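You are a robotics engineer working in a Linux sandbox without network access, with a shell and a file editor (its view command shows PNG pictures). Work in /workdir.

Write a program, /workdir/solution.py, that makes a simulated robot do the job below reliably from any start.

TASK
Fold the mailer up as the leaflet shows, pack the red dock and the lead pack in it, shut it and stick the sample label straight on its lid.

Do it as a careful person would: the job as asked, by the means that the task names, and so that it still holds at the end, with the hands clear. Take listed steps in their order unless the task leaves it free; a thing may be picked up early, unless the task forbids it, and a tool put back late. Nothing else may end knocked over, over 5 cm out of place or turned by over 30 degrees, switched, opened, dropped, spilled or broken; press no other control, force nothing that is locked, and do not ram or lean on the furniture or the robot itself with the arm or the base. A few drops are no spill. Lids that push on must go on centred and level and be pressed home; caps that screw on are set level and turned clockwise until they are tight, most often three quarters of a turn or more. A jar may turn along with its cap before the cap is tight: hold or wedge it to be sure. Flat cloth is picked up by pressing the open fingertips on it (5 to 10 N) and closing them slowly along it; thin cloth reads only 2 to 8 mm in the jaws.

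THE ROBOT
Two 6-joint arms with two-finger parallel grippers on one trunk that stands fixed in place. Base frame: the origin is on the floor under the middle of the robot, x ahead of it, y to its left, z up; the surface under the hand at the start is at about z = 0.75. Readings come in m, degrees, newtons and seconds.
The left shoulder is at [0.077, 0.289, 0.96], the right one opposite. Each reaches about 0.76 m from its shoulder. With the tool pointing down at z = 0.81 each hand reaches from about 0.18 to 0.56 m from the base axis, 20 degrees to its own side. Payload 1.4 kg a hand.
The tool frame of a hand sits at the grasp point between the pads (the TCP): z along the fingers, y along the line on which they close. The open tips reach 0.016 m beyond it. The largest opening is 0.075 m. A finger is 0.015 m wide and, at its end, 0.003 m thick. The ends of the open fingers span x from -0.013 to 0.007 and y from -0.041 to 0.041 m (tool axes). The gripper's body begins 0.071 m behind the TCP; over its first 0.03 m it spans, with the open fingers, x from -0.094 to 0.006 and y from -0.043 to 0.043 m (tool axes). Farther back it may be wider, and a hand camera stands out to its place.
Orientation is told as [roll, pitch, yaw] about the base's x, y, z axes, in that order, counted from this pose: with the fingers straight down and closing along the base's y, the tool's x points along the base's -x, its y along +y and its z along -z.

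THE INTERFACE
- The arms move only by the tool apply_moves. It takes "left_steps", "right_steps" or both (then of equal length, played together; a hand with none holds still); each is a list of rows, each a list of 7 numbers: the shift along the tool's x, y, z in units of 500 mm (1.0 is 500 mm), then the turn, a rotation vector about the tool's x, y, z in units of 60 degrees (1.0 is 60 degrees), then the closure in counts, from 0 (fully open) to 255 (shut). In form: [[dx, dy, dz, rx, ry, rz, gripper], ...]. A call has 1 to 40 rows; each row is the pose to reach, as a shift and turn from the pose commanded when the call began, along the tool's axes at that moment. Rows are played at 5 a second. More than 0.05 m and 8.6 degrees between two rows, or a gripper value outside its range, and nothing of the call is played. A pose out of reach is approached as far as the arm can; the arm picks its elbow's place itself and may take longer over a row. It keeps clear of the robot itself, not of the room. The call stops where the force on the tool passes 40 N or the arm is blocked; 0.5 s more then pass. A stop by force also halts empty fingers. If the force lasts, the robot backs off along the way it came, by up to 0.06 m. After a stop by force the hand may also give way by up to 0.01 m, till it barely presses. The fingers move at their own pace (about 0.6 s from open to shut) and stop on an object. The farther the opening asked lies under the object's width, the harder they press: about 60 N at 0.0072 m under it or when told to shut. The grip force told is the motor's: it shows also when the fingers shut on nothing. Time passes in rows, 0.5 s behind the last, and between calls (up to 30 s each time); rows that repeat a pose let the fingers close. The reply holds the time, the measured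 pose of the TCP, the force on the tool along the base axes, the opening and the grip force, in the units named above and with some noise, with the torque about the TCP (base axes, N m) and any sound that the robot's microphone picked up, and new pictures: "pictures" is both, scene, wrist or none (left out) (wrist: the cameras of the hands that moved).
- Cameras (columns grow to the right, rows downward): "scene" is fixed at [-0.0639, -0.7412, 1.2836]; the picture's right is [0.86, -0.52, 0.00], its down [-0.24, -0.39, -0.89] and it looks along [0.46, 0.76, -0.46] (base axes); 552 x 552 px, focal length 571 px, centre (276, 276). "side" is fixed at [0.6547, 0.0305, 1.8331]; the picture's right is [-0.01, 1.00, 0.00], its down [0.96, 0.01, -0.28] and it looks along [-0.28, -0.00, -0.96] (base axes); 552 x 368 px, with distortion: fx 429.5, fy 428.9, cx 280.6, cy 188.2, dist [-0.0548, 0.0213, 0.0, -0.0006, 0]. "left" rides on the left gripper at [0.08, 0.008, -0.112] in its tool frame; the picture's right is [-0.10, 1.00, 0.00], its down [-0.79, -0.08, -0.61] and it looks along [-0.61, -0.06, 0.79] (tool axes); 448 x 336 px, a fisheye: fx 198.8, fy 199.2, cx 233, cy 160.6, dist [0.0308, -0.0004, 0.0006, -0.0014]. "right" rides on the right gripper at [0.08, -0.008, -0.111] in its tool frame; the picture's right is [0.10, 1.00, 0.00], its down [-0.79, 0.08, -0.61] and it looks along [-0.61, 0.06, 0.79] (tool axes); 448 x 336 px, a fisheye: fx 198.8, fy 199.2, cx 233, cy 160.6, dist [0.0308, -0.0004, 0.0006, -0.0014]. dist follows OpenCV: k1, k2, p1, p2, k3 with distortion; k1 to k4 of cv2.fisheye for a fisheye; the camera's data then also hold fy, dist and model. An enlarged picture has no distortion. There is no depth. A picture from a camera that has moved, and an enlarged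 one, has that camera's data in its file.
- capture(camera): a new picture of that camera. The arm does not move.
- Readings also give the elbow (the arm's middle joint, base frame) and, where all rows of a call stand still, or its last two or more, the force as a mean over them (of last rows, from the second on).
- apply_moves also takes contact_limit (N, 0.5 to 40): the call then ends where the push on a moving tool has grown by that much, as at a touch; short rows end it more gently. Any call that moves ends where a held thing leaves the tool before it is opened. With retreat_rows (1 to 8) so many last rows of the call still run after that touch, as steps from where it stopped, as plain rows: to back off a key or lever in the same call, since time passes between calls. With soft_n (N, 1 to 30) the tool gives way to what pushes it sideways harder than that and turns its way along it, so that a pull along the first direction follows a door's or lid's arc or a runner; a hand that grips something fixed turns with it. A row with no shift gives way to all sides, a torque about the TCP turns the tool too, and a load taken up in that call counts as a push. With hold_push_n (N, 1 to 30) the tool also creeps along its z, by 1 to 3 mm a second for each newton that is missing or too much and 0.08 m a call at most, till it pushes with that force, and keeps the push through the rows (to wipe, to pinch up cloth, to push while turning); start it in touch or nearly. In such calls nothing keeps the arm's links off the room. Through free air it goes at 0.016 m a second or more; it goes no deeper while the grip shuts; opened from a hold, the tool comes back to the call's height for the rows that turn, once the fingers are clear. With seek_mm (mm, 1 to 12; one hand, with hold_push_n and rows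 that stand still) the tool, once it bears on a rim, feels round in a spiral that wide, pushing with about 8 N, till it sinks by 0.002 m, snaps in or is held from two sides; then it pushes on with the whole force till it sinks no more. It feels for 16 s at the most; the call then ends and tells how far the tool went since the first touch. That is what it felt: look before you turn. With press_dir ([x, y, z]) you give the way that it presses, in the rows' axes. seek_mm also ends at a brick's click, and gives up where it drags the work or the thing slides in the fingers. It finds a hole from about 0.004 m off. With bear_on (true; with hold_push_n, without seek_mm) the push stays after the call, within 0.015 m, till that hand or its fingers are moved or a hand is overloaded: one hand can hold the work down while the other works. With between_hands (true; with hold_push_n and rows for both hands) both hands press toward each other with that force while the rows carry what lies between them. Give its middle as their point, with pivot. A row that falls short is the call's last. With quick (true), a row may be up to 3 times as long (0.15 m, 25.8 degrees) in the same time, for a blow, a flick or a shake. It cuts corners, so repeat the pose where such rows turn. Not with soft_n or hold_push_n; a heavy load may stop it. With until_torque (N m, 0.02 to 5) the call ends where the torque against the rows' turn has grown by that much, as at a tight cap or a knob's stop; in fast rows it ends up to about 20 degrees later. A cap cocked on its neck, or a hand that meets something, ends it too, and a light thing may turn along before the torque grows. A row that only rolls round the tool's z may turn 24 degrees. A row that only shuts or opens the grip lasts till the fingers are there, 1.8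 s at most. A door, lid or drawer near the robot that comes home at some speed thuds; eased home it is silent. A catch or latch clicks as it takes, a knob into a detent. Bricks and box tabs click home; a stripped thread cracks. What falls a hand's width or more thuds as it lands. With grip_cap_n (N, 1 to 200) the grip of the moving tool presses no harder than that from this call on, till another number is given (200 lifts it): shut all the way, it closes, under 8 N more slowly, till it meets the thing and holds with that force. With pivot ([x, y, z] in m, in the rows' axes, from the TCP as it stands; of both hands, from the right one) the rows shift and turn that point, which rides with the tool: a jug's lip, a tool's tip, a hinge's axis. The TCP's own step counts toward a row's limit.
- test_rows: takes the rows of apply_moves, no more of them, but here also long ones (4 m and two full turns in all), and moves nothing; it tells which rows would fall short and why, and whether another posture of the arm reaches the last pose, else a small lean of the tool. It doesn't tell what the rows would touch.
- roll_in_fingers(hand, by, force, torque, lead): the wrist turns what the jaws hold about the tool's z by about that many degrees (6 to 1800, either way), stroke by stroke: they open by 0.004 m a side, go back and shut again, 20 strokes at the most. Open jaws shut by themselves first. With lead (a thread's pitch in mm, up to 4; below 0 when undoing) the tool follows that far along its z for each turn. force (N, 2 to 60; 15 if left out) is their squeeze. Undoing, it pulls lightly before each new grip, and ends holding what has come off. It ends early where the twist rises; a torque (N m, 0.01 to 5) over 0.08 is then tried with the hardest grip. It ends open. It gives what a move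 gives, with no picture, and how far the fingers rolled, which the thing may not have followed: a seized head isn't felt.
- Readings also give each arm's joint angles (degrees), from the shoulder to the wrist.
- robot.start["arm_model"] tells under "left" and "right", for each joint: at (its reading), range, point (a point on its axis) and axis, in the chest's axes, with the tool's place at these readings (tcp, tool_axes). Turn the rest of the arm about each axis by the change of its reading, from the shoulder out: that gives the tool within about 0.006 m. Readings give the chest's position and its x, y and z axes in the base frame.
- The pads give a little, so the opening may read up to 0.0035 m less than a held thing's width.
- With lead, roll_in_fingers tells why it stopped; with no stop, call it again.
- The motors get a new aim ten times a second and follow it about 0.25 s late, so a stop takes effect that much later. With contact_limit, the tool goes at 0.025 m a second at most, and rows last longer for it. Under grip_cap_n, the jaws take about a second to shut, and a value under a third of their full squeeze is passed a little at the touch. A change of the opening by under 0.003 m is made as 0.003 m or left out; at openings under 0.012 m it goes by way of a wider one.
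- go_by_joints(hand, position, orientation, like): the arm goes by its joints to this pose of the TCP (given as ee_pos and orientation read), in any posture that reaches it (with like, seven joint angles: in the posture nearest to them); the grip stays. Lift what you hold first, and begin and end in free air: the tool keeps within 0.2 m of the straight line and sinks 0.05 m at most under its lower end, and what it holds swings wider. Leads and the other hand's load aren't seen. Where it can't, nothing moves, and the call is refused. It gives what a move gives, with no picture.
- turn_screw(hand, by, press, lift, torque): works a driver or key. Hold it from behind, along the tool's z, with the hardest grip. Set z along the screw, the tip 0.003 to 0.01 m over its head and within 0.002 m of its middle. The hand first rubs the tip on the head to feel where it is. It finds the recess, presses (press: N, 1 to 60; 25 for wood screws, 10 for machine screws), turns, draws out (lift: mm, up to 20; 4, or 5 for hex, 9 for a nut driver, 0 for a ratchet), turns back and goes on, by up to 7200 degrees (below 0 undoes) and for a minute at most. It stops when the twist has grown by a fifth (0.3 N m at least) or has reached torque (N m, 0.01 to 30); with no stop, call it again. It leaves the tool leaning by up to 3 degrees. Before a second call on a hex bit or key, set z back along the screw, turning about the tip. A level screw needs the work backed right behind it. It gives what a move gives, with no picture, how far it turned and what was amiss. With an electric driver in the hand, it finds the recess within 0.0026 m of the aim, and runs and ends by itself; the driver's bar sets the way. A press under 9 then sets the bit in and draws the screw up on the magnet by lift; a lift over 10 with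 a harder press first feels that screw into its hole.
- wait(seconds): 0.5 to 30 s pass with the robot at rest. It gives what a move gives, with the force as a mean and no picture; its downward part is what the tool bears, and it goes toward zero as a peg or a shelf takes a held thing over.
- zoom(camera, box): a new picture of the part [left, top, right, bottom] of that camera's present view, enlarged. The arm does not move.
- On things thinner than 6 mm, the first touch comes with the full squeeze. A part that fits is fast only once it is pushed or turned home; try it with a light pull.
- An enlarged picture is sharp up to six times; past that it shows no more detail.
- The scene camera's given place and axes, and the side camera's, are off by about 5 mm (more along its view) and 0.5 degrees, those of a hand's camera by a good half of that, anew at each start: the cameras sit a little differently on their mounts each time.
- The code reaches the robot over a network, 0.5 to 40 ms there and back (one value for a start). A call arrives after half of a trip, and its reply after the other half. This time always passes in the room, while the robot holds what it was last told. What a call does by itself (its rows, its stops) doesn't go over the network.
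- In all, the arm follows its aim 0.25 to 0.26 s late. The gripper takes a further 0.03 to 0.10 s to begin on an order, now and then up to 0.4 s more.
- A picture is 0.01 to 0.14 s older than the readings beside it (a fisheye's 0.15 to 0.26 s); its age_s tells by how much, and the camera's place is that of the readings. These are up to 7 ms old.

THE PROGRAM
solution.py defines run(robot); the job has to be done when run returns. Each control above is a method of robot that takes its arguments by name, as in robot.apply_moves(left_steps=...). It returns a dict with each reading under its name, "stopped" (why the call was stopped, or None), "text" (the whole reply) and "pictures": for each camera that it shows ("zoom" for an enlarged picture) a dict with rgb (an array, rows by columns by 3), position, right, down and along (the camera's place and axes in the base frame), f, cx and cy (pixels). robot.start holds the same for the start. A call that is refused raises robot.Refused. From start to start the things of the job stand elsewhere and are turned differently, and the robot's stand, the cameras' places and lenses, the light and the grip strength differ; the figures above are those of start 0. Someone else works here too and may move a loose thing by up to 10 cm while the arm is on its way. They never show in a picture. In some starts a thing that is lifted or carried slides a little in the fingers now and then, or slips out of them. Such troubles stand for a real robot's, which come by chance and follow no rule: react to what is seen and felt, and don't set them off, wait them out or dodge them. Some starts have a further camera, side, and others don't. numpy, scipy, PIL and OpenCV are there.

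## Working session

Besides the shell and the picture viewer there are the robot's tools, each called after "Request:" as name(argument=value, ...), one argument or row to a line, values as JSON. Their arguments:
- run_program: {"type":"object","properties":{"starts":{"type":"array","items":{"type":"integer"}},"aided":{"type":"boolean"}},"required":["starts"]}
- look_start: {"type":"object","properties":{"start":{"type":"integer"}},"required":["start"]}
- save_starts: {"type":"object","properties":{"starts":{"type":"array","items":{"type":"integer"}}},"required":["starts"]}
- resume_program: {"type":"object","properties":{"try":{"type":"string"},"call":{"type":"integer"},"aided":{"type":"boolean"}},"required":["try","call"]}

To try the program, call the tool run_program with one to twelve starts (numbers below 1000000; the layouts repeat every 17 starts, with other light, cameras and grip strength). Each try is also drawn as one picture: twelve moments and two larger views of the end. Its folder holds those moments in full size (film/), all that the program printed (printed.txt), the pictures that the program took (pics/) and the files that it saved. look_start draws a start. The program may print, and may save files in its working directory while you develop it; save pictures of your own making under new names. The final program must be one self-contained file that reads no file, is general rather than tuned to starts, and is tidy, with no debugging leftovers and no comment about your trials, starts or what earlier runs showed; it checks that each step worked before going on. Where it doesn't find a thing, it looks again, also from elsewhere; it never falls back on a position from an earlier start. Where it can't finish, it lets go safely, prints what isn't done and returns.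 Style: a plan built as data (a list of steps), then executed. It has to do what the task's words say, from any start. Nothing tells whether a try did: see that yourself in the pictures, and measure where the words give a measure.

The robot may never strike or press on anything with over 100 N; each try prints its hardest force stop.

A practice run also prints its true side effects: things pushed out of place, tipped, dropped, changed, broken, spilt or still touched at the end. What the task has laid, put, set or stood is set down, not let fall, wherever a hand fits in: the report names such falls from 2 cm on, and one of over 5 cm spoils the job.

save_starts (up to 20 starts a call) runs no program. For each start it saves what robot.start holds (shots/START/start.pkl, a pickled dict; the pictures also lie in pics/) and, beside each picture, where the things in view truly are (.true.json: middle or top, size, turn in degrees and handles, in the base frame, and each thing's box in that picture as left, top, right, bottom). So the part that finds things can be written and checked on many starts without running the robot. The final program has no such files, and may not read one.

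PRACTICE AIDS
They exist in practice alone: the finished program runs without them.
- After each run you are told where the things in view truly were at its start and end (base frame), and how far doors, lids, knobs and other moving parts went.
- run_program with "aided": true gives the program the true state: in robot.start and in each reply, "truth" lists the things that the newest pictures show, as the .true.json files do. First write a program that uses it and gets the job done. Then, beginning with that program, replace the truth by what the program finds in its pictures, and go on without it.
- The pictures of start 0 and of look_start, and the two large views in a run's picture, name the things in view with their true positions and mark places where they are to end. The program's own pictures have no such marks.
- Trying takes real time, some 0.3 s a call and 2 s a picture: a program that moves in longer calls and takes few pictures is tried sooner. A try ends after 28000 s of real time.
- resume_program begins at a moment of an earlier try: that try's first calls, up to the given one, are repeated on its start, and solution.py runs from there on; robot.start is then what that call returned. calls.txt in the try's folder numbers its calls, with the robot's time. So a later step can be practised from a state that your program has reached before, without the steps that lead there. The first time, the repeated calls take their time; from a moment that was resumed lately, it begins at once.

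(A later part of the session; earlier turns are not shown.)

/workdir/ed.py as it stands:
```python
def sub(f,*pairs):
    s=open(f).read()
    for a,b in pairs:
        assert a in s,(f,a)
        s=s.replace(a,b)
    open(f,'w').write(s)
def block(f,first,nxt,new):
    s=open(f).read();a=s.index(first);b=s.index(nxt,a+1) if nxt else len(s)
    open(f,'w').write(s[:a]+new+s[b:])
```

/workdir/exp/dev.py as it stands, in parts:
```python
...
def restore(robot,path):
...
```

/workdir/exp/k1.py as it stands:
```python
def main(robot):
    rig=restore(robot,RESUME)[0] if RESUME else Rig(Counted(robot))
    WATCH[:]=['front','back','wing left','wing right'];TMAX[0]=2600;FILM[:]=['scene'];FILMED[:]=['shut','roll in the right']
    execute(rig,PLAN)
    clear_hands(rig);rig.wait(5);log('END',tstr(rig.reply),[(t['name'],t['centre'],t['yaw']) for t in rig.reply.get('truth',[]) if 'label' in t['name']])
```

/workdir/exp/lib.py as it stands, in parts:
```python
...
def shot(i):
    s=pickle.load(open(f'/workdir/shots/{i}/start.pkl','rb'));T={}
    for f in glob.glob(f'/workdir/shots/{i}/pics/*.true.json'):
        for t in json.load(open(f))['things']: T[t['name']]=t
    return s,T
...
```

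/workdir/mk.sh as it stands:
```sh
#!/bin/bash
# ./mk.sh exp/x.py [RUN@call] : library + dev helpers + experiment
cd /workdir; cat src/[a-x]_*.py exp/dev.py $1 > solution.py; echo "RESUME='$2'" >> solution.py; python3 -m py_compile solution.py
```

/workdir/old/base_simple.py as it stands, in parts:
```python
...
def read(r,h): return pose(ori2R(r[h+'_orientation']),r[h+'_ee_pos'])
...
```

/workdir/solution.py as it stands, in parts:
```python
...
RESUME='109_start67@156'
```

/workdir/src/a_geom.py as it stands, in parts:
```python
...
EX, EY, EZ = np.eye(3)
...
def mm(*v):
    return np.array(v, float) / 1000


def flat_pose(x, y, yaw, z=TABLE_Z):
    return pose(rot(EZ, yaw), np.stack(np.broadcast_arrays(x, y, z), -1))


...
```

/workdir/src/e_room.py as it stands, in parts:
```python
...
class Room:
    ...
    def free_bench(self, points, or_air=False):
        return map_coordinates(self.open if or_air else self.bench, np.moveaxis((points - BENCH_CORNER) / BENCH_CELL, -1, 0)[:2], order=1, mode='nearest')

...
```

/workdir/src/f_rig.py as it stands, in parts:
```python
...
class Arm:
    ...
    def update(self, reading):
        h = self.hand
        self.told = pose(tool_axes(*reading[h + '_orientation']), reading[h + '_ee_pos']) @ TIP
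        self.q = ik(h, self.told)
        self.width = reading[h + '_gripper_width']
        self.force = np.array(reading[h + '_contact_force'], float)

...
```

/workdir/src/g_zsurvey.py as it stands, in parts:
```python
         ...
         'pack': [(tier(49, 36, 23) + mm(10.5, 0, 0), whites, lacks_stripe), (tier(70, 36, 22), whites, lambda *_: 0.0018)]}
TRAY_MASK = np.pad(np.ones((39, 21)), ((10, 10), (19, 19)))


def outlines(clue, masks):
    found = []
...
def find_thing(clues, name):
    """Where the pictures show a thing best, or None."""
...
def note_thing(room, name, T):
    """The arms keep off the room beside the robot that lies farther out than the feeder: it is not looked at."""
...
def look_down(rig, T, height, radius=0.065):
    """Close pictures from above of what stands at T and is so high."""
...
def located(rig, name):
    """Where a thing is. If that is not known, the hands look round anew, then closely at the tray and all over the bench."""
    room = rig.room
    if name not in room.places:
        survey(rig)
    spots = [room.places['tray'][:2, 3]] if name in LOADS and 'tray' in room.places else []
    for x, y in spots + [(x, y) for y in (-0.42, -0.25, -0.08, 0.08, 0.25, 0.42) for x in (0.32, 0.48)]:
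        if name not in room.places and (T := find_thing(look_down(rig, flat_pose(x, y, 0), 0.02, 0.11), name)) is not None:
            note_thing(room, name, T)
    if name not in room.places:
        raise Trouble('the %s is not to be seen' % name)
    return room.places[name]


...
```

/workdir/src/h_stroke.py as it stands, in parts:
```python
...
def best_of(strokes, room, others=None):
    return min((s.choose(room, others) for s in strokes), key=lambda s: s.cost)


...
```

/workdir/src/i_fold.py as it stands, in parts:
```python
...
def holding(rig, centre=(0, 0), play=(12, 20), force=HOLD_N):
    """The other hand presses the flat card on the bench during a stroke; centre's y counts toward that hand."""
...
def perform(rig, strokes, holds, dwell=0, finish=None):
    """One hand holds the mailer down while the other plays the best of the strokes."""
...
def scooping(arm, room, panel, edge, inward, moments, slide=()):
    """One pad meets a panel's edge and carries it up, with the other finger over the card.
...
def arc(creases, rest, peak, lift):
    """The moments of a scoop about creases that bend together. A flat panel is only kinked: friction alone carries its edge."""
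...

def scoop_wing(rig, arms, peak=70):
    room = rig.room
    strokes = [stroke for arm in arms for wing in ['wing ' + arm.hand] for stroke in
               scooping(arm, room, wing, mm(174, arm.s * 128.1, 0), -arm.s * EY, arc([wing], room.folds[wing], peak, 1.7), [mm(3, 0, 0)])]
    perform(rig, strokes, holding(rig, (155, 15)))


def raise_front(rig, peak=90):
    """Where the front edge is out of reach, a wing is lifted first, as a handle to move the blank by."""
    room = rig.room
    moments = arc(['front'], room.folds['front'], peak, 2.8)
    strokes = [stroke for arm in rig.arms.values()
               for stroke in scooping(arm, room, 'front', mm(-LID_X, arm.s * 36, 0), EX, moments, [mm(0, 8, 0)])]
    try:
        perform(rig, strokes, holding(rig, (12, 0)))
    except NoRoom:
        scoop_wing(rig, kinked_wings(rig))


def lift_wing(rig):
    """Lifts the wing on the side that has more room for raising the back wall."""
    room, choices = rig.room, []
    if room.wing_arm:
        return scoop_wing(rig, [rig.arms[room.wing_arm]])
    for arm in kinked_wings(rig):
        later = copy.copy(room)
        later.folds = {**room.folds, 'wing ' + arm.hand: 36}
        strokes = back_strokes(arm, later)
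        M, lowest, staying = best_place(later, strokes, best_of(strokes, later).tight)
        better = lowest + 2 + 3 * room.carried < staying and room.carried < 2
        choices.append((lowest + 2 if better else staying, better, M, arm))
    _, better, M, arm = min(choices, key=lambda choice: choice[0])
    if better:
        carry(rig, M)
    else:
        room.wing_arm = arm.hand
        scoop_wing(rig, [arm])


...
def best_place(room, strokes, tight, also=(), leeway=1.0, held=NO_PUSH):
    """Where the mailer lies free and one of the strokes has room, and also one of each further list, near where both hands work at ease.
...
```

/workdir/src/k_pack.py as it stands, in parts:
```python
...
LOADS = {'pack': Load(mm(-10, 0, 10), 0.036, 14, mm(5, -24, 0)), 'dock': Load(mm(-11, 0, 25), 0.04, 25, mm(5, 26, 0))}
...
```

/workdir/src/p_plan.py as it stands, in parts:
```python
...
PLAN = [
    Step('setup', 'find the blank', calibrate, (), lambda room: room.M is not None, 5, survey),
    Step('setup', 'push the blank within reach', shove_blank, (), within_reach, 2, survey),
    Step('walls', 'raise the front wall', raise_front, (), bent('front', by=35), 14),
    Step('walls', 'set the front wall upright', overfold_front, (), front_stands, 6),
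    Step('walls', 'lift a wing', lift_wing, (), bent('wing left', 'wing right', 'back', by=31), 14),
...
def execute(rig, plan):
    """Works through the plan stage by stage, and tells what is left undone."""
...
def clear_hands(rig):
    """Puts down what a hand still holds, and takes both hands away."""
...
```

```bash
cd /workdir && cat > /tmp/e1.py <<'EOF'
from ed import *
f='src/i_fold.py'
block(f,"def scoop_wing(","def raise_front(",'''def wing_strokes(arm, room, peak=70):
    wing = 'wing ' + arm.hand
    return scooping(arm, room, wing, mm(174, arm.s * 128.1, 0), -arm.s * EY, arc([wing], room.folds[wing], peak, 1.7), [mm(3, 0, 0)])


def scoop_wing(rig, arms):
    perform(rig, [stroke for arm in arms for stroke in wing_strokes(arm, rig.room)], holding(rig, (155, 15)))


''')
sub(f,("best_place(later, strokes, best_of(strokes, later).tight)","best_place(later, strokes, best_of(strokes, later).tight, [wing_strokes(arm, later)])"))
EOF
PYTHONPATH=. python3 /tmp/e1.py; sed -n '/^def wing_strokes/,/^def raise_front/p' src/i_fold.py; sed -i "s/grep -v '^     \\\\|offset'/grep -v '^     \\\\|offset\\\\|^  key\\\\|^why\\\\|feel'/" dr.sh; cat dr.sh; time ./dr.sh exp/k1.py 109_start67@156 1000 | head -90
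```

```text
def wing_strokes(arm, room, peak=70):
    wing = 'wing ' + arm.hand
    return scooping(arm, room, wing, mm(174, arm.s * 128.1, 0), -arm.s * EY, arc([wing], room.folds[wing], peak, 1.7), [mm(3, 0, 0)])


def scoop_wing(rig, arms):
    perform(rig, [stroke for arm in arms for stroke in wing_strokes(arm, rig.room)], holding(rig, (155, 15)))


def raise_front(rig, peak=90):
#!/bin/bash
# dr.sh exp ck : build and dry-run
./mk.sh $1 $2; rm -f /tmp/dry/log.txt; python3 dry.py $2; grep -v '^     \|offset\|^  key\|^why\|feel' /tmp/dry/log.txt | tail -${3:-12} | cut -c1-150
dry ok, t=488 
## lift a wing
   place 43.7 51.9 3.45 [0.298 0.343] 30
   place 234.2 1999.0 3.28 [0.413 0.171] -41
   plan left 0.17 [2.4]
== @165 t16 q0.00/0 front=87 FEL=-5 FER=-6 M 298 343 30
## lift a wing
   place 44.1 42.6 0.16 [0.305 0.336] 29
   place 236.6 2650.9 3.44 [0.414 0.175] -42
   plan left 0 0.0 [0. 0. 0. 0. 0.] 2.54 [ 0.2 -3.6  0.6 -2.8 -1.5]
   place 46.8 126.4 2.54 [0.225 0.301] -1
   plan left 0.24 [1.9]
== @173 t31 q0.00/0 front=87 FEL=-5 FER=-6 M 276 330 21
## lift a wing
   plan left 1 0.0 [0. 0. 0. 0. 0.] 0.35 [ 3.5  0.  -1.2 -3.5 -2.9]
== @186 t51 q0.00/0 front=87 FEL=-5 FER=-6 WL=5 M 276 330 21
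## lift a wing
   plan left 1 0.0 [0. 0. 0. 0. 0.] 0.54 [ 0.  -3.   0.9 -1.  -3.1]
== @200 t79 q0.00/0 front=87 FEL=-5 FER=-6 WL=35 M 276 330 21
## raise the back wall
   plan left 3 1.01 [-2.] 0.5 [ 0.6 -0.3  0.9  0.3 -1.1]
   place 43.6 43.0 1.01 [0.291 0.34 ] 32
   plan left 0.0 [0.]
== @208 t91 q0.00/0 front=87 FEL=-5 FER=-6 WL=35 M 291 340 32
## raise the back wall
   plan left 2 0.3 [-1.9] 0.63 [ 1.  -0.6  1.1  0.3 -2. ]
   place 44.4 41.4 0.3 [0.312 0.339] 30
== @225 t120 q0.00/0 back=88 front=87 FEL=-5 FER=-6 lid=-56 WL=35 M 291 340 32
## fold in the left back ear
   plan left 0 0.21 [-0.7 -0.8  0.8 -0.4  0.5 -0.7] 0.12 [ 1.8  0.2 -0.2 -0.4 -0. ]
== @240 t140 q0.00/0 back=88 BEL=88 front=87 FEL=-5 FER=-6 lid=-56 WL=35 M 291 340 32
## fold in the right back ear
   plan right 0 0.03 [ 1.9 -1.4 -2.1  0.3 -0.   1.3] 0.09 [-0.4  0.3  1.2 -0.9  0.6]
== @255 t163 q0.00/0 back=88 BEL=88 BER=88 front=87 FEL=-5 FER=-6 lid=-56 WL=35 M 291 340 32
## fold in the left front ear
   plan left 2 1.57 [-1.6 -2.5 -1.8  0.6 -0.5 -0.2] 0.15 [ 1.1 -0.1 -0.2 -0.1 -0.7]
   place 13.1 41.4 1.57 [0.421 0.179] -5
   plan left 0.05 [1.5]
== @263 t183 q0.00/0 back=88 BEL=88 BER=88 front=87 FEL=-5 FER=-6 lid=-56 WL=35 M 421 179 -5
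## fold in the left front ear
   plan left 0 0.12 [-1.2 -0.9  0.2  0.2 -0.2 -0.2] 0.0 [0. 0. 0. 0. 0.]
== @279 t204 q0.00/0 back=88 BEL=88 BER=88 front=87 FEL=88 FER=-6 lid=-56 WL=35 M 421 179 -5
## fold in the right front ear
   plan right 0 0.03 [ 1.5  0.3 -1.8  0.2 -0.1  0.1] 0.0 [0. 0. 0. 0. 0.]
== @295 t222 q0.00/0 back=88 BEL=88 BER=88 front=87 FEL=88 FER=88 lid=-56 WL=35 M 421 179 -5
## kink the right flap
   plan right 0 0.0 [0. 0. 0. 0. 0.] 0.0 [0. 0. 0. 0. 0.]
== @308 t242 q0.00/0 back=88 BEL=88 BER=88 front=87 FEL=88 FER=88 IR=18 lid=-56 WL=35 M 421 179 -5
## roll in the right wall
   plan right 1 0.36 [0. 0. 0.] 0.31 [-0.7 -0.  -0.3  1.6 -0.6]
   ! 338 heard: click
   ! 339 heard: click
   ! 340 heard: click
== @346 t272 q0.00/0 back=89 BEL=88 BER=90 front=89 FEL=88 FER=90 IR=90 lid=-56 OR=90 TR=90 WL=35 M 421 179 -5
## kink the left flap
   plan left 0 0.0 [0. 0. 0. 0. 0.] 0.0 [ 0.2  0.1  0.2 -0.1  0. ]
== @359 t293 q0.00/0 back=89 BEL=88 BER=90 front=89 FEL=88 FER=90 IL=18 IR=90 lid=-56 OR=90 TR=90 WL=35 M 421 179 -5
## roll in the left wall
   plan left 0 0.09 [0. 0. 0.] 0.2 [ 0.7 -0.2]
   ! 375 heard: click
   ! 376 heard: click
== @382 t327 q0.00/0 back=89 BEL=90 BER=90 front=89 FEL=90 FER=90 IL=90 IR=90 lid=-56 OL=90 OR=90 TL=90 TR=90 WL=35 M 421 179 -5
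## bend the tuck
   plan right 0.02 [-1.]
== @397 t353 q0.00/0 back=89 BEL=90 BER=90 front=89 FEL=90 FER=90 IL=90 IR=90 lid=-34 OL=90 OR=90 TL=90 TR=90 tuck=66 WL=35 M 421 179 -5
## crease the left wing
   plan left 0 2.64 [0.8] 0.08 [ 0.4 -0.4  0.3  0.   0.3]
   place 4.1 9.0 2.64 [0.448 0.169] 12
   plan left 0.0 [0.]
== @405 t367 q0.00/0 back=89 BEL=90 BER=90 front=89 FEL=90 FER=90 IL=90 IR=90 lid=-34 OL=90 OR=90 TL=90 TR=90 tuck=66 WL=35 M 448 169 12
## crease the left wing
   plan left 0 0.45 [-0.6] 0.16 [ 0.2 -0.3  0.1  0.  -0.6]
== @419 t387 q0.00/0 back=89 BEL=90 BER=90 front=89 FEL=90 FER=90 IL=90 IR=90 lid=-34 OL=90 OR=90 TL=90 TR=90 tuck=66 WL=92 M 448 169 12
## bend the right wing
   plan right 0 0.24 [-0.1] 0.11 [-0.2 -0.2 -0.6  0.2 -0.7]
== @431 t408 q0.00/0 back=89 BEL=90 BER=90 front=89 FEL=90 FER=90 IL=90 IR=90 lid=-34 OL=90 OR=90 TL=90 TR=90 tuck=66 WL=92 WR=50 M 448 169 12
## crease the right wing
   plan right 0 0.14 [-0.7] 0.03 [-0.1 -0.4  0.1  0.3  0.2]
== @445 t426 q0.00/0 back=89 BEL=90 BER=90 front=89 FEL=90 FER=90 IL=90 IR=90 lid=-34 OL=90 OR=90 TL=90 TR=90 tuck=66 WL=92 WR=92 M 448 169 12
## place the mailer for packing
TROUBLE the pack is not to be seen
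== @452 t445 q0.00/0 back=89 BEL=90 BER=90 front=89 FEL=90 FER=90 IL=90 IR=90 lid=-34 OL=90 OR=90 TL=90 TR=90 tuck=66 WL=92 WR=92 M 448 169 12
## place the mailer for packing
TROUBLE the pack is not to be seen
== @459 t464 q0.00/0 back=89 BEL=90 BER=90 front=89 FEL=90 FER=90 IL=90 IR=90 lid=-34 OL=90 OR=90 TL=90 TR=90 tuck=66 WL=92 WR=92 M 448 169 12
## place the mailer for packing
TROUBLE the pack is not to be seen
== @466 t484 q0.00/0 back=89 BEL=90 BER=90 front=89 FEL=90 FER=90 IL=90 IR=90 lid=-34 OL=90 OR=90 TL=90 TR=90 tuck=66 WL=92 WR=92 M 448 169 12
GIVEN UP no try to place the mailer for packing worked
END  M=None []
real	1m41.608s
user	1m31.446s
sys	0m1.013s
```

```bash
cd /workdir && cat > exp/d16.py <<'EOF'
def main(robot):
    rig=restore(robot,RESUME)[0];room=rig.room
    note_thing(room,'pack',flat_pose(.591,.249,134));note_thing(room,'label',flat_pose(.047,.607,58))
    room.M=flat_pose(.448,.169,12);room.folds.update({k:90. for k in room.folds},lid=-52.,tuck=66.,**{'wing left':94.,'wing right':94.});room.clicked={'left','right'}
    execute(rig,[s for s in PLAN if s.stage not in('setup','walls','flaps')])
    clear_hands(rig)
EOF
time ./dr.sh exp/d16.py 109_start67@156 1000 | sed 's/back=.*M / M /' | head -70; python3 - <<'EOF'
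import json,glob
exec(open('/workdir/exp/lib.py').read())
for i in range(17):
    T=shot(i)[1]
    print(i,[(n.split()[-1],(np.array(T[n]['centre'][:2])*1e3).round().astype(int).tolist(),round(T[n]['yaw'])) for n in('red dock','lead pack','sample label') if n in T])
EOF
```

```text
dry ok, t=226 
## place the mailer for packing
   place 13.7 461.6 0.41 [0.351 0.266] 3
   plan left 0.0 [0.]
== @164 t17 q0.00/0  M 351 266 3
## place the mailer for packing
   place 12.5 10.0 0.41 [0.352 0.253] 5
== @169 t19 q0.00/0  M 351 266 3
## pack the pack
   plan left 26 0.7 [-2.6]
   close [0. 0.] -0.0
   plan left 0.41 [-1.1]
== @180 t41 q0.00/0  M 351 266 3
   inside pack [  5. -24.] -0.0
## pack the dock
   plan left 26 0.21 [2.8]
   close [0. 0.] 0.0
   plan left 0.4 [0.9]
== @192 t65 q0.00/0  M 351 266 3
   inside dock [ 5. 26.] -0.0
## place the mailer for the label
   place 2.3 6.9 0.01 [0.404 0.212] 10
   plan left 0.0 [0.]
== @200 t82 q0.00/0  M 404 212 10
## place the mailer for the label
   place 1.8 2.3 0.01 [0.411 0.2  ] 10
== @205 t84 q0.00/0  M 404 212 10
## stand the lid up
   plan left 0 0.41 [-2.2 -0.7  0.3 -1.7  0.1 -0.4] 0.0 [0. 0. 0.]
== @218 t102 q0.00/0  M 404 212 10
## shut the lid
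   plan left 0.0 [ 0. -0.]
== @236 t127 q0.00/0  M 404 212 10
## stick the label on
   plan left (-1, -15) 42 0.04 [0.6]
   close [0. 0.] -0.0
   plan left 0.12 [-0.1] 0.0 [ 0.1 -0.3  0.9  0.4 -0.4]
== @260 t172 q0.00/0  M 404 212 10
## press the label down
   plan left 0.0 [0. 0. 0.]
== @271 t220 q0.00/0  M 404 212 10
0 [('dock', [244, -265], -106), ('pack', [332, -296], -112), ('label', [466, 320], -70)]
1 [('dock', [435, -323], 87), ('pack', [342, -313], 81), ('label', [560, 380], -138)]
2 [('dock', [367, -479], 34), ('pack', [319, -400], 28), ('label', [545, 189], -109)]
3 [('dock', [487, -235], 164), ('pack', [457, -323], 158), ('label', [351, 412], -112)]
4 [('dock', [389, -326], 6), ('pack', [385, -233], 0), ('label', [297, 415], -99)]
5 [('dock', [532, -170], -2), ('pack', [539, -77], -8), ('label', [277, 476], -60)]
6 [('dock', [366, -193], -153), ('pack', [404, -278], -159), ('label', [334, 440], -112)]
7 [('dock', [500, -262], 32), ('pack', [455, -180], 26), ('label', [460, 447], -57)]
8 [('dock', [355, -444], 68), ('pack', [271, -404], 62), ('label', [439, 223], -112)]
9 [('dock', [404, -253], 143), ('pack', [344, -325], 137), ('label', [396, 390], -60)]
10 [('dock', [484, -221], 28), ('pack', [445, -137], 22), ('label', [218, 475], -91)]
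11 [('dock', [290, -374], -72), ('pack', [380, -350], -78), ('label', [424, 238], -80)]
12 [('dock', [565, -183], 82), ('pack', [474, -165], 76), ('label', [412, 490], -84)]
13 [('dock', [361, -295], -69), ('pack', [449, -267], -75), ('label', [302, 393], -52)]
14 [('dock', [529, -246], 157), ('pack', [488, -330], 151), ('label', [478, 387], -117)]
15 [('dock', [565, -260], 112), ('pack', [477, -291], 106), ('label', [384, 352], -101)]
16 [('dock', [660, 186], 50), ('pack', [591, 249], 44), ('label', [47, 607], -32)]
real	0m57.791s
user	0m53.794s
sys	0m0.619s
```

```bash
cd /workdir && cat > /tmp/e1.py <<'EOF'
from ed import *
f='src/g_zsurvey.py'
sub(f,("""    spots = [room.places['tray'][:2, 3]] if name in LOADS and 'tray' in room.places else []
    for x, y in spots + [(x, y) for y in (-0.42, -0.25, -0.08, 0.08, 0.25, 0.42) for x in (0.32, 0.48)]:
        if name not in room.places and (T := find_thing(look_down(rig, flat_pose(x, y, 0), 0.02, 0.11), name)) is not None:
            note_thing(room, name, T)
""","""    spots = [room.places['tray'][:2, 3]] if name in LOADS and 'tray' in room.places else []
    for spot in (flat_pose(x, y, 0) for x, y in spots + IN_REACH[::1 if name in LOADS else -1]):
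        if name not in room.places and room.free_bench(spot[None, :3, 3])[0] > -0.1:
            if (T := find_thing(look_down(rig, spot, 0.02, 0.11), name)) is not None:
                note_thing(room, name, T)
"""),
("TRAY_MASK = np.pad(np.ones((39, 21)), ((10, 10), (19, 19)))\n","""TRAY_MASK = np.pad(np.ones((39, 21)), ((10, 10), (19, 19)))
IN_REACH = [(x, y) for y in (-0.42, -0.25, -0.08, 0.08, 0.25, 0.42) for x in (0.32, 0.48)]
BESIDE = [(0.16, -0.52), (0.16, 0.52)]
"""),
("IN_REACH[::1 if name in LOADS else -1])","IN_REACH[::1 if name in LOADS else -1] + BESIDE)"))
EOF
PYTHONPATH=. python3 /tmp/e1.py; grep -c "is not to be seen" runs/{098,106}_*/log.txt | grep -v ":0"; for r in runs/106_* runs/098_*; do echo -n "$r "; grep -m3 "find \(dock\|label\|pack\)" $r/log.txt | awk '{printf "%s %s ",$2,$3}'; echo; done; ./dr.sh exp/k1.py 109_start67@156 4;  ./mk.sh exp/k1.py
```

```text
runs/098_start95/log.txt:4
runs/106_start111 dock 1.1 label 2.5 pack 2.0 
runs/106_start125 dock 0.4 label 2.2 pack 1.1 
runs/106_start126 dock 0.6 label 2.7 pack 1.7 
runs/106_start127 dock 1.0 label 2.5 pack 1.8 
runs/106_start129 dock 1.3 label 2.5 pack 3.3 
runs/106_start130 dock 0.8 label 2.4 pack 1.8 
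runs/106_start134 dock 0.9 label 2.4 pack 2.2 
runs/106_start137 dock 1.1 label 3.2 pack 1.8 
runs/106_start63 dock 0.7 label 2.6 pack 1.6 
runs/106_start65 dock 2.0 label 1.9 pack 3.6 
runs/106_start70 dock 0.8 label 3.0 pack 1.8 
runs/106_start90 dock 1.1 label 2.2 pack 3.7 
runs/098_start100 dock 1.0 label 2.6 pack 1.7 
runs/098_start102 dock 1.1 label 2.5 pack 2.0 
runs/098_start103 dock 0.8 label 2.8 pack 1.6 
runs/098_start104 dock 0.6 label 2.4 pack 1.2 
runs/098_start92 dock 1.4 label 2.9 pack 3.1 
runs/098_start93 dock 0.8 label 2.4 pack 1.7 
runs/098_start94 dock 0.8 label 2.3 pack 1.3 
runs/098_start95 dock 1.1 label 2.4 pack 3.1 
runs/098_start96 dock 1.2 label 2.6 pack 2.1 
runs/098_start97 dock 1.1 label 2.6 pack 2.8 
runs/098_start98 dock 0.6 label 2.1 pack 1.6 
runs/098_start99 dock 2.0 label 1.9 pack 3.8 
dry ok, t=481 
TROUBLE the pack is not to be seen
== @463 t476 q0.00/0 back=89 BEL=90 BER=90 front=89 FEL=90 FER=90 IL=90 IR=90 lid=-34 OL=90 OR=90 TL=90 TR=90 tuck=66 WL=92 WR=92 M 448 169 12
GIVEN UP no try to place the mailer for packing worked
END  M=None []
```

Request:
run_program(
  starts=[84,101,138,141,142,143,144,146,147,150,151,154],
  aided=true,
)

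```text
start 84: the program ran to its end; ended at 1016 s after 539 calls; force stops 0; side effects: none; picture: runs/110_start84/film.png
truly, at the start (base frame, m): mailer middle [0.261, 0.347, 0.751], turned -59.0 degrees; red dock middle [0.66, 0.186, 0.778], turned 50.0 degrees; mailer inside top [0.264, 0.349, 0.752], turned -59.0 degrees; lead pack middle [0.591, 0.249, 0.764], turned 44.0 degrees; sample label middle [0.047, 0.607, 0.825], turned -32.0 degrees; mailer back wall middle [0.332, 0.389, 0.751], turned to -0.0 degrees (shut 90.0, open 0.0); mailer left back ear middle [0.279, 0.475, 0.751], turned to 0.0 degrees (shut 90.0, open 0.0); mailer lid middle [0.403, 0.431, 0.751], turned to -0.0 degrees (shut 90.0, open 0.0); mailer right back ear middle [0.383, 0.302, 0.751], turned to 0.0 degrees (shut 90.0, open 0.0); mailer left outer wall middle [0.203, 0.444, 0.751], turned to -0.0 degrees (shut 90.0, open 0.0); mailer right outer wall middle [0.319, 0.25, 0.751], turned to -0.0 degrees (shut 90.0, open 0.0); mailer left lid wing middle [0.354, 0.514, 0.751], turned to 0.0 degrees (shut 90.0, open 0.0); mailer right lid wing middle [0.453, 0.349, 0.751], turned to 0.0 degrees (shut 90.0, open 0.0); mailer front wall middle [0.19, 0.304, 0.751], turned to 0.0 degrees (shut 90.0, open 0.0); mailer left wall top middle [0.186, 0.473, 0.751], turned to -0.0 degrees (shut 90.0, open 0.0); mailer right wall top middle [0.337, 0.22, 0.751], turned to -0.0 degrees (shut 90.0, open 0.0)
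truly, at the end (base frame, m): mailer middle [0.379, 0.216, 0.751], turned -89.0 degrees; red dock middle [0.66, 0.186, 0.778], turned 50.0 degrees; mailer inside top [0.383, 0.216, 0.752], turned -89.0 degrees; lead pack middle [0.591, 0.249, 0.764], turned 44.0 degrees; sample label middle [0.047, 0.607, 0.825], turned -32.0 degrees; mailer left front ear middle [0.34, 0.294, 0.786], turned to 89.8 degrees (shut 90.0, open 0.0); mailer front wall middle [0.32, 0.215, 0.781], turned to 74.3 degrees (shut 90.0, open 0.0); mailer left back ear middle [0.42, 0.297, 0.788], turned to 86.4 degrees (shut 90.0, open 0.0); mailer left outer wall middle [0.376, 0.329, 0.751], turned to 0.0 degrees (shut 90.0, open 0.0); mailer right front ear middle [0.344, 0.136, 0.786], turned to 88.6 degrees (shut 90.0, open 0.0); mailer back wall middle [0.443, 0.218, 0.78], turned to 65.8 degrees (shut 90.0, open 0.0); mailer left wall top middle [0.375, 0.364, 0.751], turned to 0.0 degrees (shut 90.0, open 0.0); mailer left lid wing middle [0.501, 0.312, 0.832], turned to 33.0 degrees (shut 90.0, open 0.0); mailer left inner wall middle [0.375, 0.397, 0.751], turned to -0.0 degrees (shut 90.0, open 0.0); mailer right back ear middle [0.424, 0.139, 0.788], turned to 89.9 degrees (shut 90.0, open 0.0); mailer lid middle [0.505, 0.22, 0.819], turned to -54.2 degrees (shut 90.0, open 0.0)
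truly, parts that move: mailer back wall turns from 90 (shut) to 0 (open) degrees: -0 at the start, -0.1 to 150.9 on the way, 65.8 at the end; mailer left back ear turns from 90 (shut) to 0 (open) degrees: 0 at the start, -29.8 to 146.8 on the way, 86.4 at the end; mailer lid turns from 90 (shut) to 0 (open) degrees: -0 at the start, -82.1 to 2.3 on the way, -54.2 at the end; mailer right back ear turns from 90 (shut) to 0 (open) degrees: 0 at the start, -29.8 to 152.1 on the way, 89.9 at the end; mailer left outer wall turns from 90 (shut) to 0 (open) degrees: -0 at the start, -0 to 1.3 on the way, 0 at the end; mailer right outer wall turns from 90 (shut) to 0 (open) degrees: -0 at the start, -0 to 0.7 on the way, -0 at the end; mailer left lid wing turns from 90 (shut) to 0 (open) degrees: 0 at the start, 0 to 70.4 on the way, 33 at the end; mailer right lid wing turns from 90 (shut) to 0 (open) degrees: 0 at the start, 0 to 0.2 on the way, 0.2 at the end
While trying to raise the front wall: the right hand lost its way.
While trying to raise the back wall: a move fell short: stopped in row 19 (left hand): the arm was blocked; the commanded pose is now the measured one.
While trying to fold in the left back ear: there is no room for both hands.
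While trying to fold in the left back ear: there is no room for both hands.
While trying to fold in the left back ear: there is no room for both hands.
While trying to fold in the left back ear: there is no room for both hands.
While trying to fold in the left back ear: there is no room for both hands.
While trying to fold in the left back ear: there is no room for both hands.
While trying to kink the right flap: the right hand lost its way.
While trying to kink the right flap: the right hand lost its way.
While trying to kink the right flap: the right hand lost its way.
While trying to kink the right flap: the right hand lost its way.
While trying to kink the right flap: the right hand lost its way.
While trying to kink the right flap: the right hand lost its way.
While trying to kink the right flap: the right hand lost its way.
While trying to kink the right flap: the right hand lost its way.
While trying to kink the right flap: the right hand lost its way.
While trying to kink the right flap: the right hand lost its way.
Stopped: no try to kink the right flap worked. Not done: kink the right flap, straighten the front wall, straighten the back wall, roll in the right wall, kink the left flap, straighten the front wall, straighten the back wall, roll in the left wall, bend the tuck, bend the left wing, crease the left wing, bend the right wing, crease the right wing, place the mailer for packing, pack the pack, pack the dock, crease the left wing anew, crease the right wing anew, place the mailer for the label, stand the lid up, shut the lid, stick the label on, press the label down.

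start 101: the program ran to its end; ended at 926 s after 524 calls; force stops 0; side effects: none; picture: runs/110_start101/film.png
truly, at the start (base frame, m): mailer middle [0.261, 0.347, 0.751], turned -59.0 degrees; red dock middle [0.66, 0.186, 0.778], turned 50.0 degrees; mailer inside top [0.264, 0.349, 0.752], turned -59.0 degrees; lead pack middle [0.591, 0.249, 0.764], turned 44.0 degrees; sample label middle [0.047, 0.607, 0.825], turned -32.0 degrees; mailer front wall middle [0.19, 0.304, 0.751], turned to 0.0 degrees (shut 90.0, open 0.0); mailer right front ear middle [0.243, 0.218, 0.751], turned to -0.0 degrees (shut 90.0, open 0.0); mailer right outer wall middle [0.319, 0.25, 0.751], turned to -0.0 degrees (shut 90.0, open 0.0); mailer back wall middle [0.332, 0.389, 0.751], turned to -0.0 degrees (shut 90.0, open 0.0); mailer right wall top middle [0.337, 0.22, 0.751], turned to -0.0 degrees (shut 90.0, open 0.0); mailer left front ear middle [0.14, 0.391, 0.751], turned to -0.0 degrees (shut 90.0, open 0.0); mailer right back ear middle [0.383, 0.302, 0.751], turned to 0.0 degrees (shut 90.0, open 0.0); mailer left outer wall middle [0.203, 0.444, 0.751], turned to -0.0 degrees (shut 90.0, open 0.0); mailer right inner wall middle [0.354, 0.191, 0.751], turned to -0.0 degrees (shut 90.0, open 0.0); mailer left back ear middle [0.279, 0.475, 0.751], turned to 0.0 degrees (shut 90.0, open 0.0); mailer left wall top middle [0.186, 0.473, 0.751], turned to -0.0 degrees (shut 90.0, open 0.0)
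truly, at the end (base frame, m): mailer middle [0.343, 0.228, 0.751], turned -85.0 degrees; red dock middle [0.66, 0.186, 0.778], turned 50.0 degrees; mailer inside top [0.347, 0.228, 0.752], turned -85.0 degrees; lead pack middle [0.591, 0.249, 0.764], turned 44.0 degrees; sample label middle [0.047, 0.607, 0.825], turned -32.0 degrees; mailer left front ear middle [0.299, 0.302, 0.786], turned to 91.8 degrees (shut 90.0, open 0.0); mailer front wall middle [0.284, 0.223, 0.781], turned to 73.7 degrees (shut 90.0, open 0.0); mailer left back ear middle [0.383, 0.312, 0.788], turned to 84.6 degrees (shut 90.0, open 0.0); mailer right front ear middle [0.312, 0.147, 0.786], turned to 91.8 degrees (shut 90.0, open 0.0); mailer back wall middle [0.41, 0.233, 0.779], turned to 60.2 degrees (shut 90.0, open 0.0); mailer left outer wall middle [0.334, 0.34, 0.751], turned to 0.0 degrees (shut 90.0, open 0.0); mailer left lid wing middle [0.467, 0.331, 0.824], turned to 33.1 degrees (shut 90.0, open 0.0); mailer right back ear middle [0.396, 0.152, 0.788], turned to 86.7 degrees (shut 90.0, open 0.0); mailer left wall top middle [0.332, 0.375, 0.751], turned to 0.0 degrees (shut 90.0, open 0.0); mailer lid middle [0.475, 0.239, 0.811], turned to -55.4 degrees (shut 90.0, open 0.0); mailer left inner wall middle [0.329, 0.408, 0.751], turned to -0.0 degrees (shut 90.0, open 0.0)
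truly, parts that move: mailer front wall turns from 90 (shut) to 0 (open) degrees: 0 at the start, 0 to 143.8 on the way, 73.7 at the end; mailer right front ear turns from 90 (shut) to 0 (open) degrees: -0 at the start, -11.6 to 154 on the way, 91.8 at the end; mailer right outer wall turns from 90 (shut) to 0 (open) degrees: -0 at the start, -0 to 0.5 on the way, 0 at the end; mailer back wall turns from 90 (shut) to 0 (open) degrees: -0 at the start, -0.1 to 149.7 on the way, 60.2 at the end; mailer right wall top turns from 90 (shut) to 0 (open) degrees: -0 at the start, -6.6 to -0 on the way, -1.6 at the end; mailer left front ear turns from 90 (shut) to 0 (open) degrees: -0 at the start, -11.6 to 154.7 on the way, 91.8 at the end; mailer right back ear turns from 90 (shut) to 0 (open) degrees: 0 at the start, -27.7 to 146.5 on the way, 86.7 at the end; mailer left outer wall turns from 90 (shut) to 0 (open) degrees: -0 at the start, -0 to 0.7 on the way, 0 at the end
While trying to kink the right flap: the right hand lost its way.
While trying to kink the right flap: the right hand lost its way.
While trying to kink the right flap: the right hand lost its way.
While trying to kink the right flap: the right hand lost its way.
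While trying to kink the right flap: the right hand lost its way.
While trying to kink the right flap: the right hand lost its way.
While trying to kink the right flap: the right hand lost its way.
While trying to kink the right flap: the right hand lost its way.
While trying to kink the right flap: the right hand lost its way.
While trying to kink the right flap: the right hand lost its way.
Stopped: no try to kink the right flap worked. Not done: kink the right flap, straighten the front wall, straighten the back wall, roll in the right wall, kink the left flap, straighten the front wall, straighten the back wall, roll in the left wall, bend the tuck, bend the left wing, crease the left wing, bend the right wing, crease the right wing, place the mailer for packing, pack the pack, pack the dock, crease the left wing anew, crease the right wing anew, place the mailer for the label, stand the lid up, shut the lid, stick the label on, press the label down.

start 138: the program ran to its end; ended at 1297 s after 707 calls; force stops 0; side effects: none; picture: runs/110_start138/film.png
truly, at the start (base frame, m): mailer middle [0.443, -0.196, 0.751], turned -73.0 degrees; red dock middle [0.367, -0.479, 0.778], turned 34.0 degrees; mailer inside top [0.447, -0.195, 0.752], turned -73.0 degrees; lead pack middle [0.319, -0.399, 0.764], turned 28.0 degrees; sample label middle [0.545, 0.19, 0.825], turned -109.0 degrees; mailer left inner wall middle [0.391, -0.023, 0.751], turned to -0.0 degrees (shut 90.0, open 0.0); mailer left front ear middle [0.336, -0.124, 0.751], turned to -0.0 degrees (shut 90.0, open 0.0); mailer left wall top middle [0.401, -0.055, 0.751], turned to -0.0 degrees (shut 90.0, open 0.0); mailer front wall middle [0.364, -0.22, 0.751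], turned to 0.0 degrees (shut 90.0, open 0.0); mailer left outer wall middle [0.411, -0.088, 0.751], turned to -0.0 degrees (shut 90.0, open 0.0); mailer right front ear middle [0.395, -0.316, 0.751], turned to -0.0 degrees (shut 90.0, open 0.0); sample tray middle [0.344, -0.44, 0.756], turned 31.0 degrees; mailer right outer wall middle [0.476, -0.305, 0.751], turned to -0.0 degrees (shut 90.0, open 0.0); mailer left back ear middle [0.492, -0.076, 0.751], turned to 0.0 degrees (shut 90.0, open 0.0); mailer right wall top middle [0.486, -0.337, 0.751], turned to -0.0 degrees (shut 90.0, open 0.0); mailer right inner wall middle [0.496, -0.369, 0.751], turned to -0.0 degrees (shut 90.0, open 0.0)
truly, at the end (base frame, m): mailer middle [0.396, -0.022, 0.751], turned -96.0 degrees; red dock middle [0.406, 0.001, 0.776], turned 85.0 degrees; mailer inside top [0.4, -0.023, 0.752], turned -96.0 degrees; lead pack middle [0.397, -0.049, 0.762], turned 83.0 degrees; sample label middle [0.392, -0.044, 0.814], turned -96.0 degrees; mailer right wall top middle [0.387, -0.101, 0.815], turned to 90.3 degrees (shut 90.0, open 0.0); mailer right front ear middle [0.358, -0.097, 0.782], turned to 89.5 degrees (shut 90.0, open 0.0); sample tray middle [0.344, -0.44, 0.756], turned 31.0 degrees; mailer right outer wall middle [0.387, -0.103, 0.783], turned to 89.6 degrees (shut 90.0, open 0.0); mailer right inner wall middle [0.387, -0.098, 0.784], turned to 89.1 degrees (shut 90.0, open 0.0); mailer right lid wing middle [0.388, -0.092, 0.789], turned to 95.1 degrees (shut 90.0, open 0.0); mailer left wall top middle [0.404, 0.056, 0.815], turned to 95.0 degrees (shut 90.0, open 0.0); mailer left front ear middle [0.376, 0.059, 0.782], turned to 89.5 degrees (shut 90.0, open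 0.0); mailer left outer wall middle [0.405, 0.058, 0.783], turned to 89.6 degrees (shut 90.0, open 0.0); mailer left inner wall middle [0.404, 0.053, 0.783], turned to 84.3 degrees (shut 90.0, open 0.0); mailer left lid wing middle [0.404, 0.047, 0.789], turned to 95.9 degrees (shut 90.0, open 0.0)
truly, parts that move: mailer left inner wall turns from 90 (shut) to 0 (open) degrees: -0 at the start, -0 to 137.8 on the way, 84.3 at the end; mailer left front ear turns from 90 (shut) to 0 (open) degrees: -0 at the start, -12 to 151 on the way, 89.5 at the end; mailer left wall top turns from 90 (shut) to 0 (open) degrees: -0 at the start, -0 to 96.2 on the way, 95 at the end; mailer front wall turns from 90 (shut) to 0 (open) degrees: 0 at the start, 0 to 144 on the way, 89.4 at the end; mailer left outer wall turns from 90 (shut) to 0 (open) degrees: -0 at the start, -0 to 90.4 on the way, 89.6 at the end; mailer right front ear turns from 90 (shut) to 0 (open) degrees: -0 at the start, -12 to 151.1 on the way, 89.5 at the end; mailer right outer wall turns from 90 (shut) to 0 (open) degrees: -0 at the start, -0 to 91.1 on the way, 89.6 at the end; mailer left back ear turns from 90 (shut) to 0 (open) degrees: 0 at the start, -36.6 to 153.7 on the way, 89.5 at the end
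While trying to lift a wing: the right hand lost its way.

start 141: the program ran to its end; ended at 1383 s after 776 calls; force stops 0; side effects: none; picture: runs/110_start141/film.png
truly, at the start (base frame, m): mailer middle [0.398, 0.147, 0.751], turned -76.0 degrees; red dock middle [0.532, -0.17, 0.779], turned -2.0 degrees; mailer inside top [0.402, 0.148, 0.752], turned -76.0 degrees; lead pack middle [0.539, -0.077, 0.765], turned -8.0 degrees; sample label middle [0.276, 0.476, 0.825], turned -60.0 degrees; mailer left front ear middle [0.296, 0.225, 0.751], turned to -0.0 degrees (shut 90.0, open 0.0); mailer front wall middle [0.318, 0.127, 0.751], turned to -0.0 degrees (shut 90.0, open 0.0); mailer left outer wall middle [0.372, 0.256, 0.751], turned to -0.0 degrees (shut 90.0, open 0.0); mailer left wall top middle [0.364, 0.29, 0.751], turned to -0.0 degrees (shut 90.0, open 0.0); mailer right front ear middle [0.343, 0.03, 0.751], turned to -0.0 degrees (shut 90.0, open 0.0); mailer left inner wall middle [0.356, 0.322, 0.751], turned to -0.0 degrees (shut 90.0, open 0.0); mailer left back ear middle [0.454, 0.264, 0.751], turned to -0.0 degrees (shut 90.0, open 0.0); mailer right outer wall middle [0.425, 0.037, 0.751], turned to 0.1 degrees (shut 90.0, open 0.0); mailer back wall middle [0.479, 0.166, 0.751], turned to 0.0 degrees (shut 90.0, open 0.0); mailer right wall top middle [0.433, 0.004, 0.751], turned to -0.1 degrees (shut 90.0, open 0.0); mailer right back ear middle [0.501, 0.068, 0.751], turned to 0.0 degrees (shut 90.0, open 0.0)
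truly, at the end (base frame, m): mailer middle [0.367, 0.071, 0.751], turned -77.0 degrees; red dock middle [0.37, 0.099, 0.776], turned -77.0 degrees; sample label middle [0.368, 0.052, 0.814], turned -77.0 degrees; mailer left wall top middle [0.35, 0.148, 0.815], turned to 90.4 degrees (shut 90.0, open 0.0); mailer left front ear middle [0.321, 0.141, 0.782], turned to 89.5 degrees (shut 90.0, open 0.0); mailer left outer wall middle [0.349, 0.15, 0.783], turned to 89.6 degrees (shut 90.0, open 0.0); mailer left lid wing middle [0.352, 0.139, 0.789], turned to 97.2 degrees (shut 90.0, open 0.0); mailer left inner wall middle [0.35, 0.145, 0.784], turned to 88.9 degrees (shut 90.0, open 0.0); mailer left back ear middle [0.377, 0.154, 0.781], turned to 89.5 degrees (shut 90.0, open 0.0); mailer lid middle [0.367, 0.071, 0.813], turned to 91.5 degrees (shut 90.0, open 0.0); label feeder middle [0.314, 0.498, 0.787], turned -60.0 degrees; mailer front wall middle [0.317, 0.06, 0.783], turned to 89.4 degrees (shut 90.0, open 0.0); mailer tuck flap middle [0.319, 0.06, 0.782], turned to 88.1 degrees (shut 90.0, open 0.0); mailer back wall middle [0.416, 0.082, 0.783], turned to 90.9 degrees (shut 90.0, open 0.0); mailer right wall top middle [0.384, -0.006, 0.815], turned to 95.0 degrees (shut 90.0, open 0.0); mailer right front ear middle [0.356, -0.012, 0.782], turned to 89.5 degrees (shut 90.0, open 0.0)
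truly, parts that move: mailer left front ear turns from 90 (shut) to 0 (open) degrees: -0 at the start, -13.2 to 150.9 on the way, 89.5 at the end; mailer front wall turns from 90 (shut) to 0 (open) degrees: -0 at the start, -0 to 144.6 on the way, 89.4 at the end; mailer left outer wall turns from 90 (shut) to 0 (open) degrees: -0 at the start, -0 to 90.4 on the way, 89.6 at the end; mailer left wall top turns from 90 (shut) to 0 (open) degrees: -0 at the start, -0.3 to 90.8 on the way, 90.4 at the end; mailer right front ear turns from 90 (shut) to 0 (open) degrees: -0 at the start, -13.2 to 152 on the way, 89.5 at the end; mailer left inner wall turns from 90 (shut) to 0 (open) degrees: -0 at the start, -0.3 to 139.1 on the way, 88.9 at the end; mailer left back ear turns from 90 (shut) to 0 (open) degrees: -0 at the start, -43.3 to 149.1 on the way, 89.5 at the end; mailer right outer wall turns from 90 (shut) to 0 (open) degrees: 0.1 at the start, -3 to 91.3 on the way, 89.6 at the end
While trying to raise the front wall: the right hand lost its way.
While trying to raise the front wall: a move fell short: out of reach.
While trying to kink the left flap: the left hand lost its way.

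start 142: the program ran to its end; ended at 1446 s after 798 calls; force stops 0; side effects: lead pack was let fall 3 cm into its place; picture: runs/110_start142/film.png
truly, at the start (base frame, m): mailer middle [0.363, 0.039, 0.751], turned -59.0 degrees; red dock middle [0.366, -0.193, 0.778], turned -153.0 degrees; mailer inside top [0.366, 0.041, 0.752], turned -59.0 degrees; lead pack middle [0.404, -0.278, 0.764], turned -159.0 degrees; sample label middle [0.334, 0.44, 0.825], turned -112.0 degrees; mailer right front ear middle [0.345, -0.089, 0.751], turned to -0.0 degrees (shut 90.0, open 0.0); mailer front wall middle [0.292, -0.003, 0.751], turned to 0.0 degrees (shut 90.0, open 0.0); mailer right outer wall middle [0.421, -0.058, 0.751], turned to -0.0 degrees (shut 90.0, open 0.0); mailer right wall top middle [0.438, -0.087, 0.751], turned to -0.0 degrees (shut 90.0, open 0.0); mailer right inner wall middle [0.455, -0.116, 0.751], turned to -0.0 degrees (shut 90.0, open 0.0); sample tray middle [0.384, -0.235, 0.756], turned -156.0 degrees; mailer left front ear middle [0.241, 0.084, 0.751], turned to -0.0 degrees (shut 90.0, open 0.0); mailer left outer wall middle [0.304, 0.136, 0.751], turned to -0.0 degrees (shut 90.0, open 0.0); mailer left wall top middle [0.287, 0.166, 0.751], turned to -0.0 degrees (shut 90.0, open 0.0); mailer left inner wall middle [0.27, 0.195, 0.751], turned to -0.0 degrees (shut 90.0, open 0.0); mailer right back ear middle [0.484, -0.005, 0.751], turned to 0.0 degrees (shut 90.0, open 0.0)
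truly, at the end (base frame, m): mailer middle [0.415, 0.026, 0.751], turned -112.0 degrees; red dock middle [0.43, 0.045, 0.776], turned -113.0 degrees; mailer inside top [0.418, 0.024, 0.752], turned -112.0 degrees; lead pack middle [0.405, 0.001, 0.762], turned -111.0 degrees; sample label middle [0.409, 0.012, 0.814], turned -112.0 degrees; sample tray middle [0.384, -0.235, 0.756], turned -156.0 degrees; label feeder middle [0.374, 0.424, 0.787], turned -112.0 degrees; mailer left wall top middle [0.444, 0.099, 0.815], turned to 95.0 degrees (shut 90.0, open 0.0); mailer left front ear middle [0.417, 0.109, 0.782], turned to 89.5 degrees (shut 90.0, open 0.0); mailer left outer wall middle [0.445, 0.101, 0.783], turned to 89.6 degrees (shut 90.0, open 0.0); mailer left lid wing middle [0.441, 0.09, 0.789], turned to 97.8 degrees (shut 90.0, open 0.0); mailer left inner wall middle [0.443, 0.096, 0.783], turned to 84.3 degrees (shut 90.0, open 0.0); mailer right wall top middle [0.385, -0.048, 0.815], turned to 90.9 degrees (shut 90.0, open 0.0); mailer front wall middle [0.367, 0.045, 0.783], turned to 89.4 degrees (shut 90.0, open 0.0); mailer tuck flap middle [0.369, 0.044, 0.782], turned to 88.1 degrees (shut 90.0, open 0.0); mailer lid middle [0.415, 0.026, 0.813], turned to 91.5 degrees (shut 90.0, open 0.0)
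truly, parts that move: mailer right front ear turns from 90 (shut) to 0 (open) degrees: -0 at the start, -17.6 to 151.4 on the way, 89.5 at the end; mailer front wall turns from 90 (shut) to 0 (open) degrees: 0 at the start, 0 to 145.7 on the way, 89.4 at the end; mailer right outer wall turns from 90 (shut) to 0 (open) degrees: -0 at the start, -0 to 90.4 on the way, 89.6 at the end; mailer right wall top turns from 90 (shut) to 0 (open) degrees: -0 at the start, -0 to 91.3 on the way, 90.9 at the end; mailer right inner wall turns from 90 (shut) to 0 (open) degrees: -0 at the start, -0 to 132.5 on the way, 88.4 at the end; mailer left front ear turns from 90 (shut) to 0 (open) degrees: -0 at the start, -17.6 to 148.4 on the way, 89.5 at the end; mailer left outer wall turns from 90 (shut) to 0 (open) degrees: -0 at the start, -0 to 90.4 on the way, 89.6 at the end; mailer left wall top turns from 90 (shut) to 0 (open) degrees: -0 at the start, -0.3 to 96.2 on the way, 95 at the end
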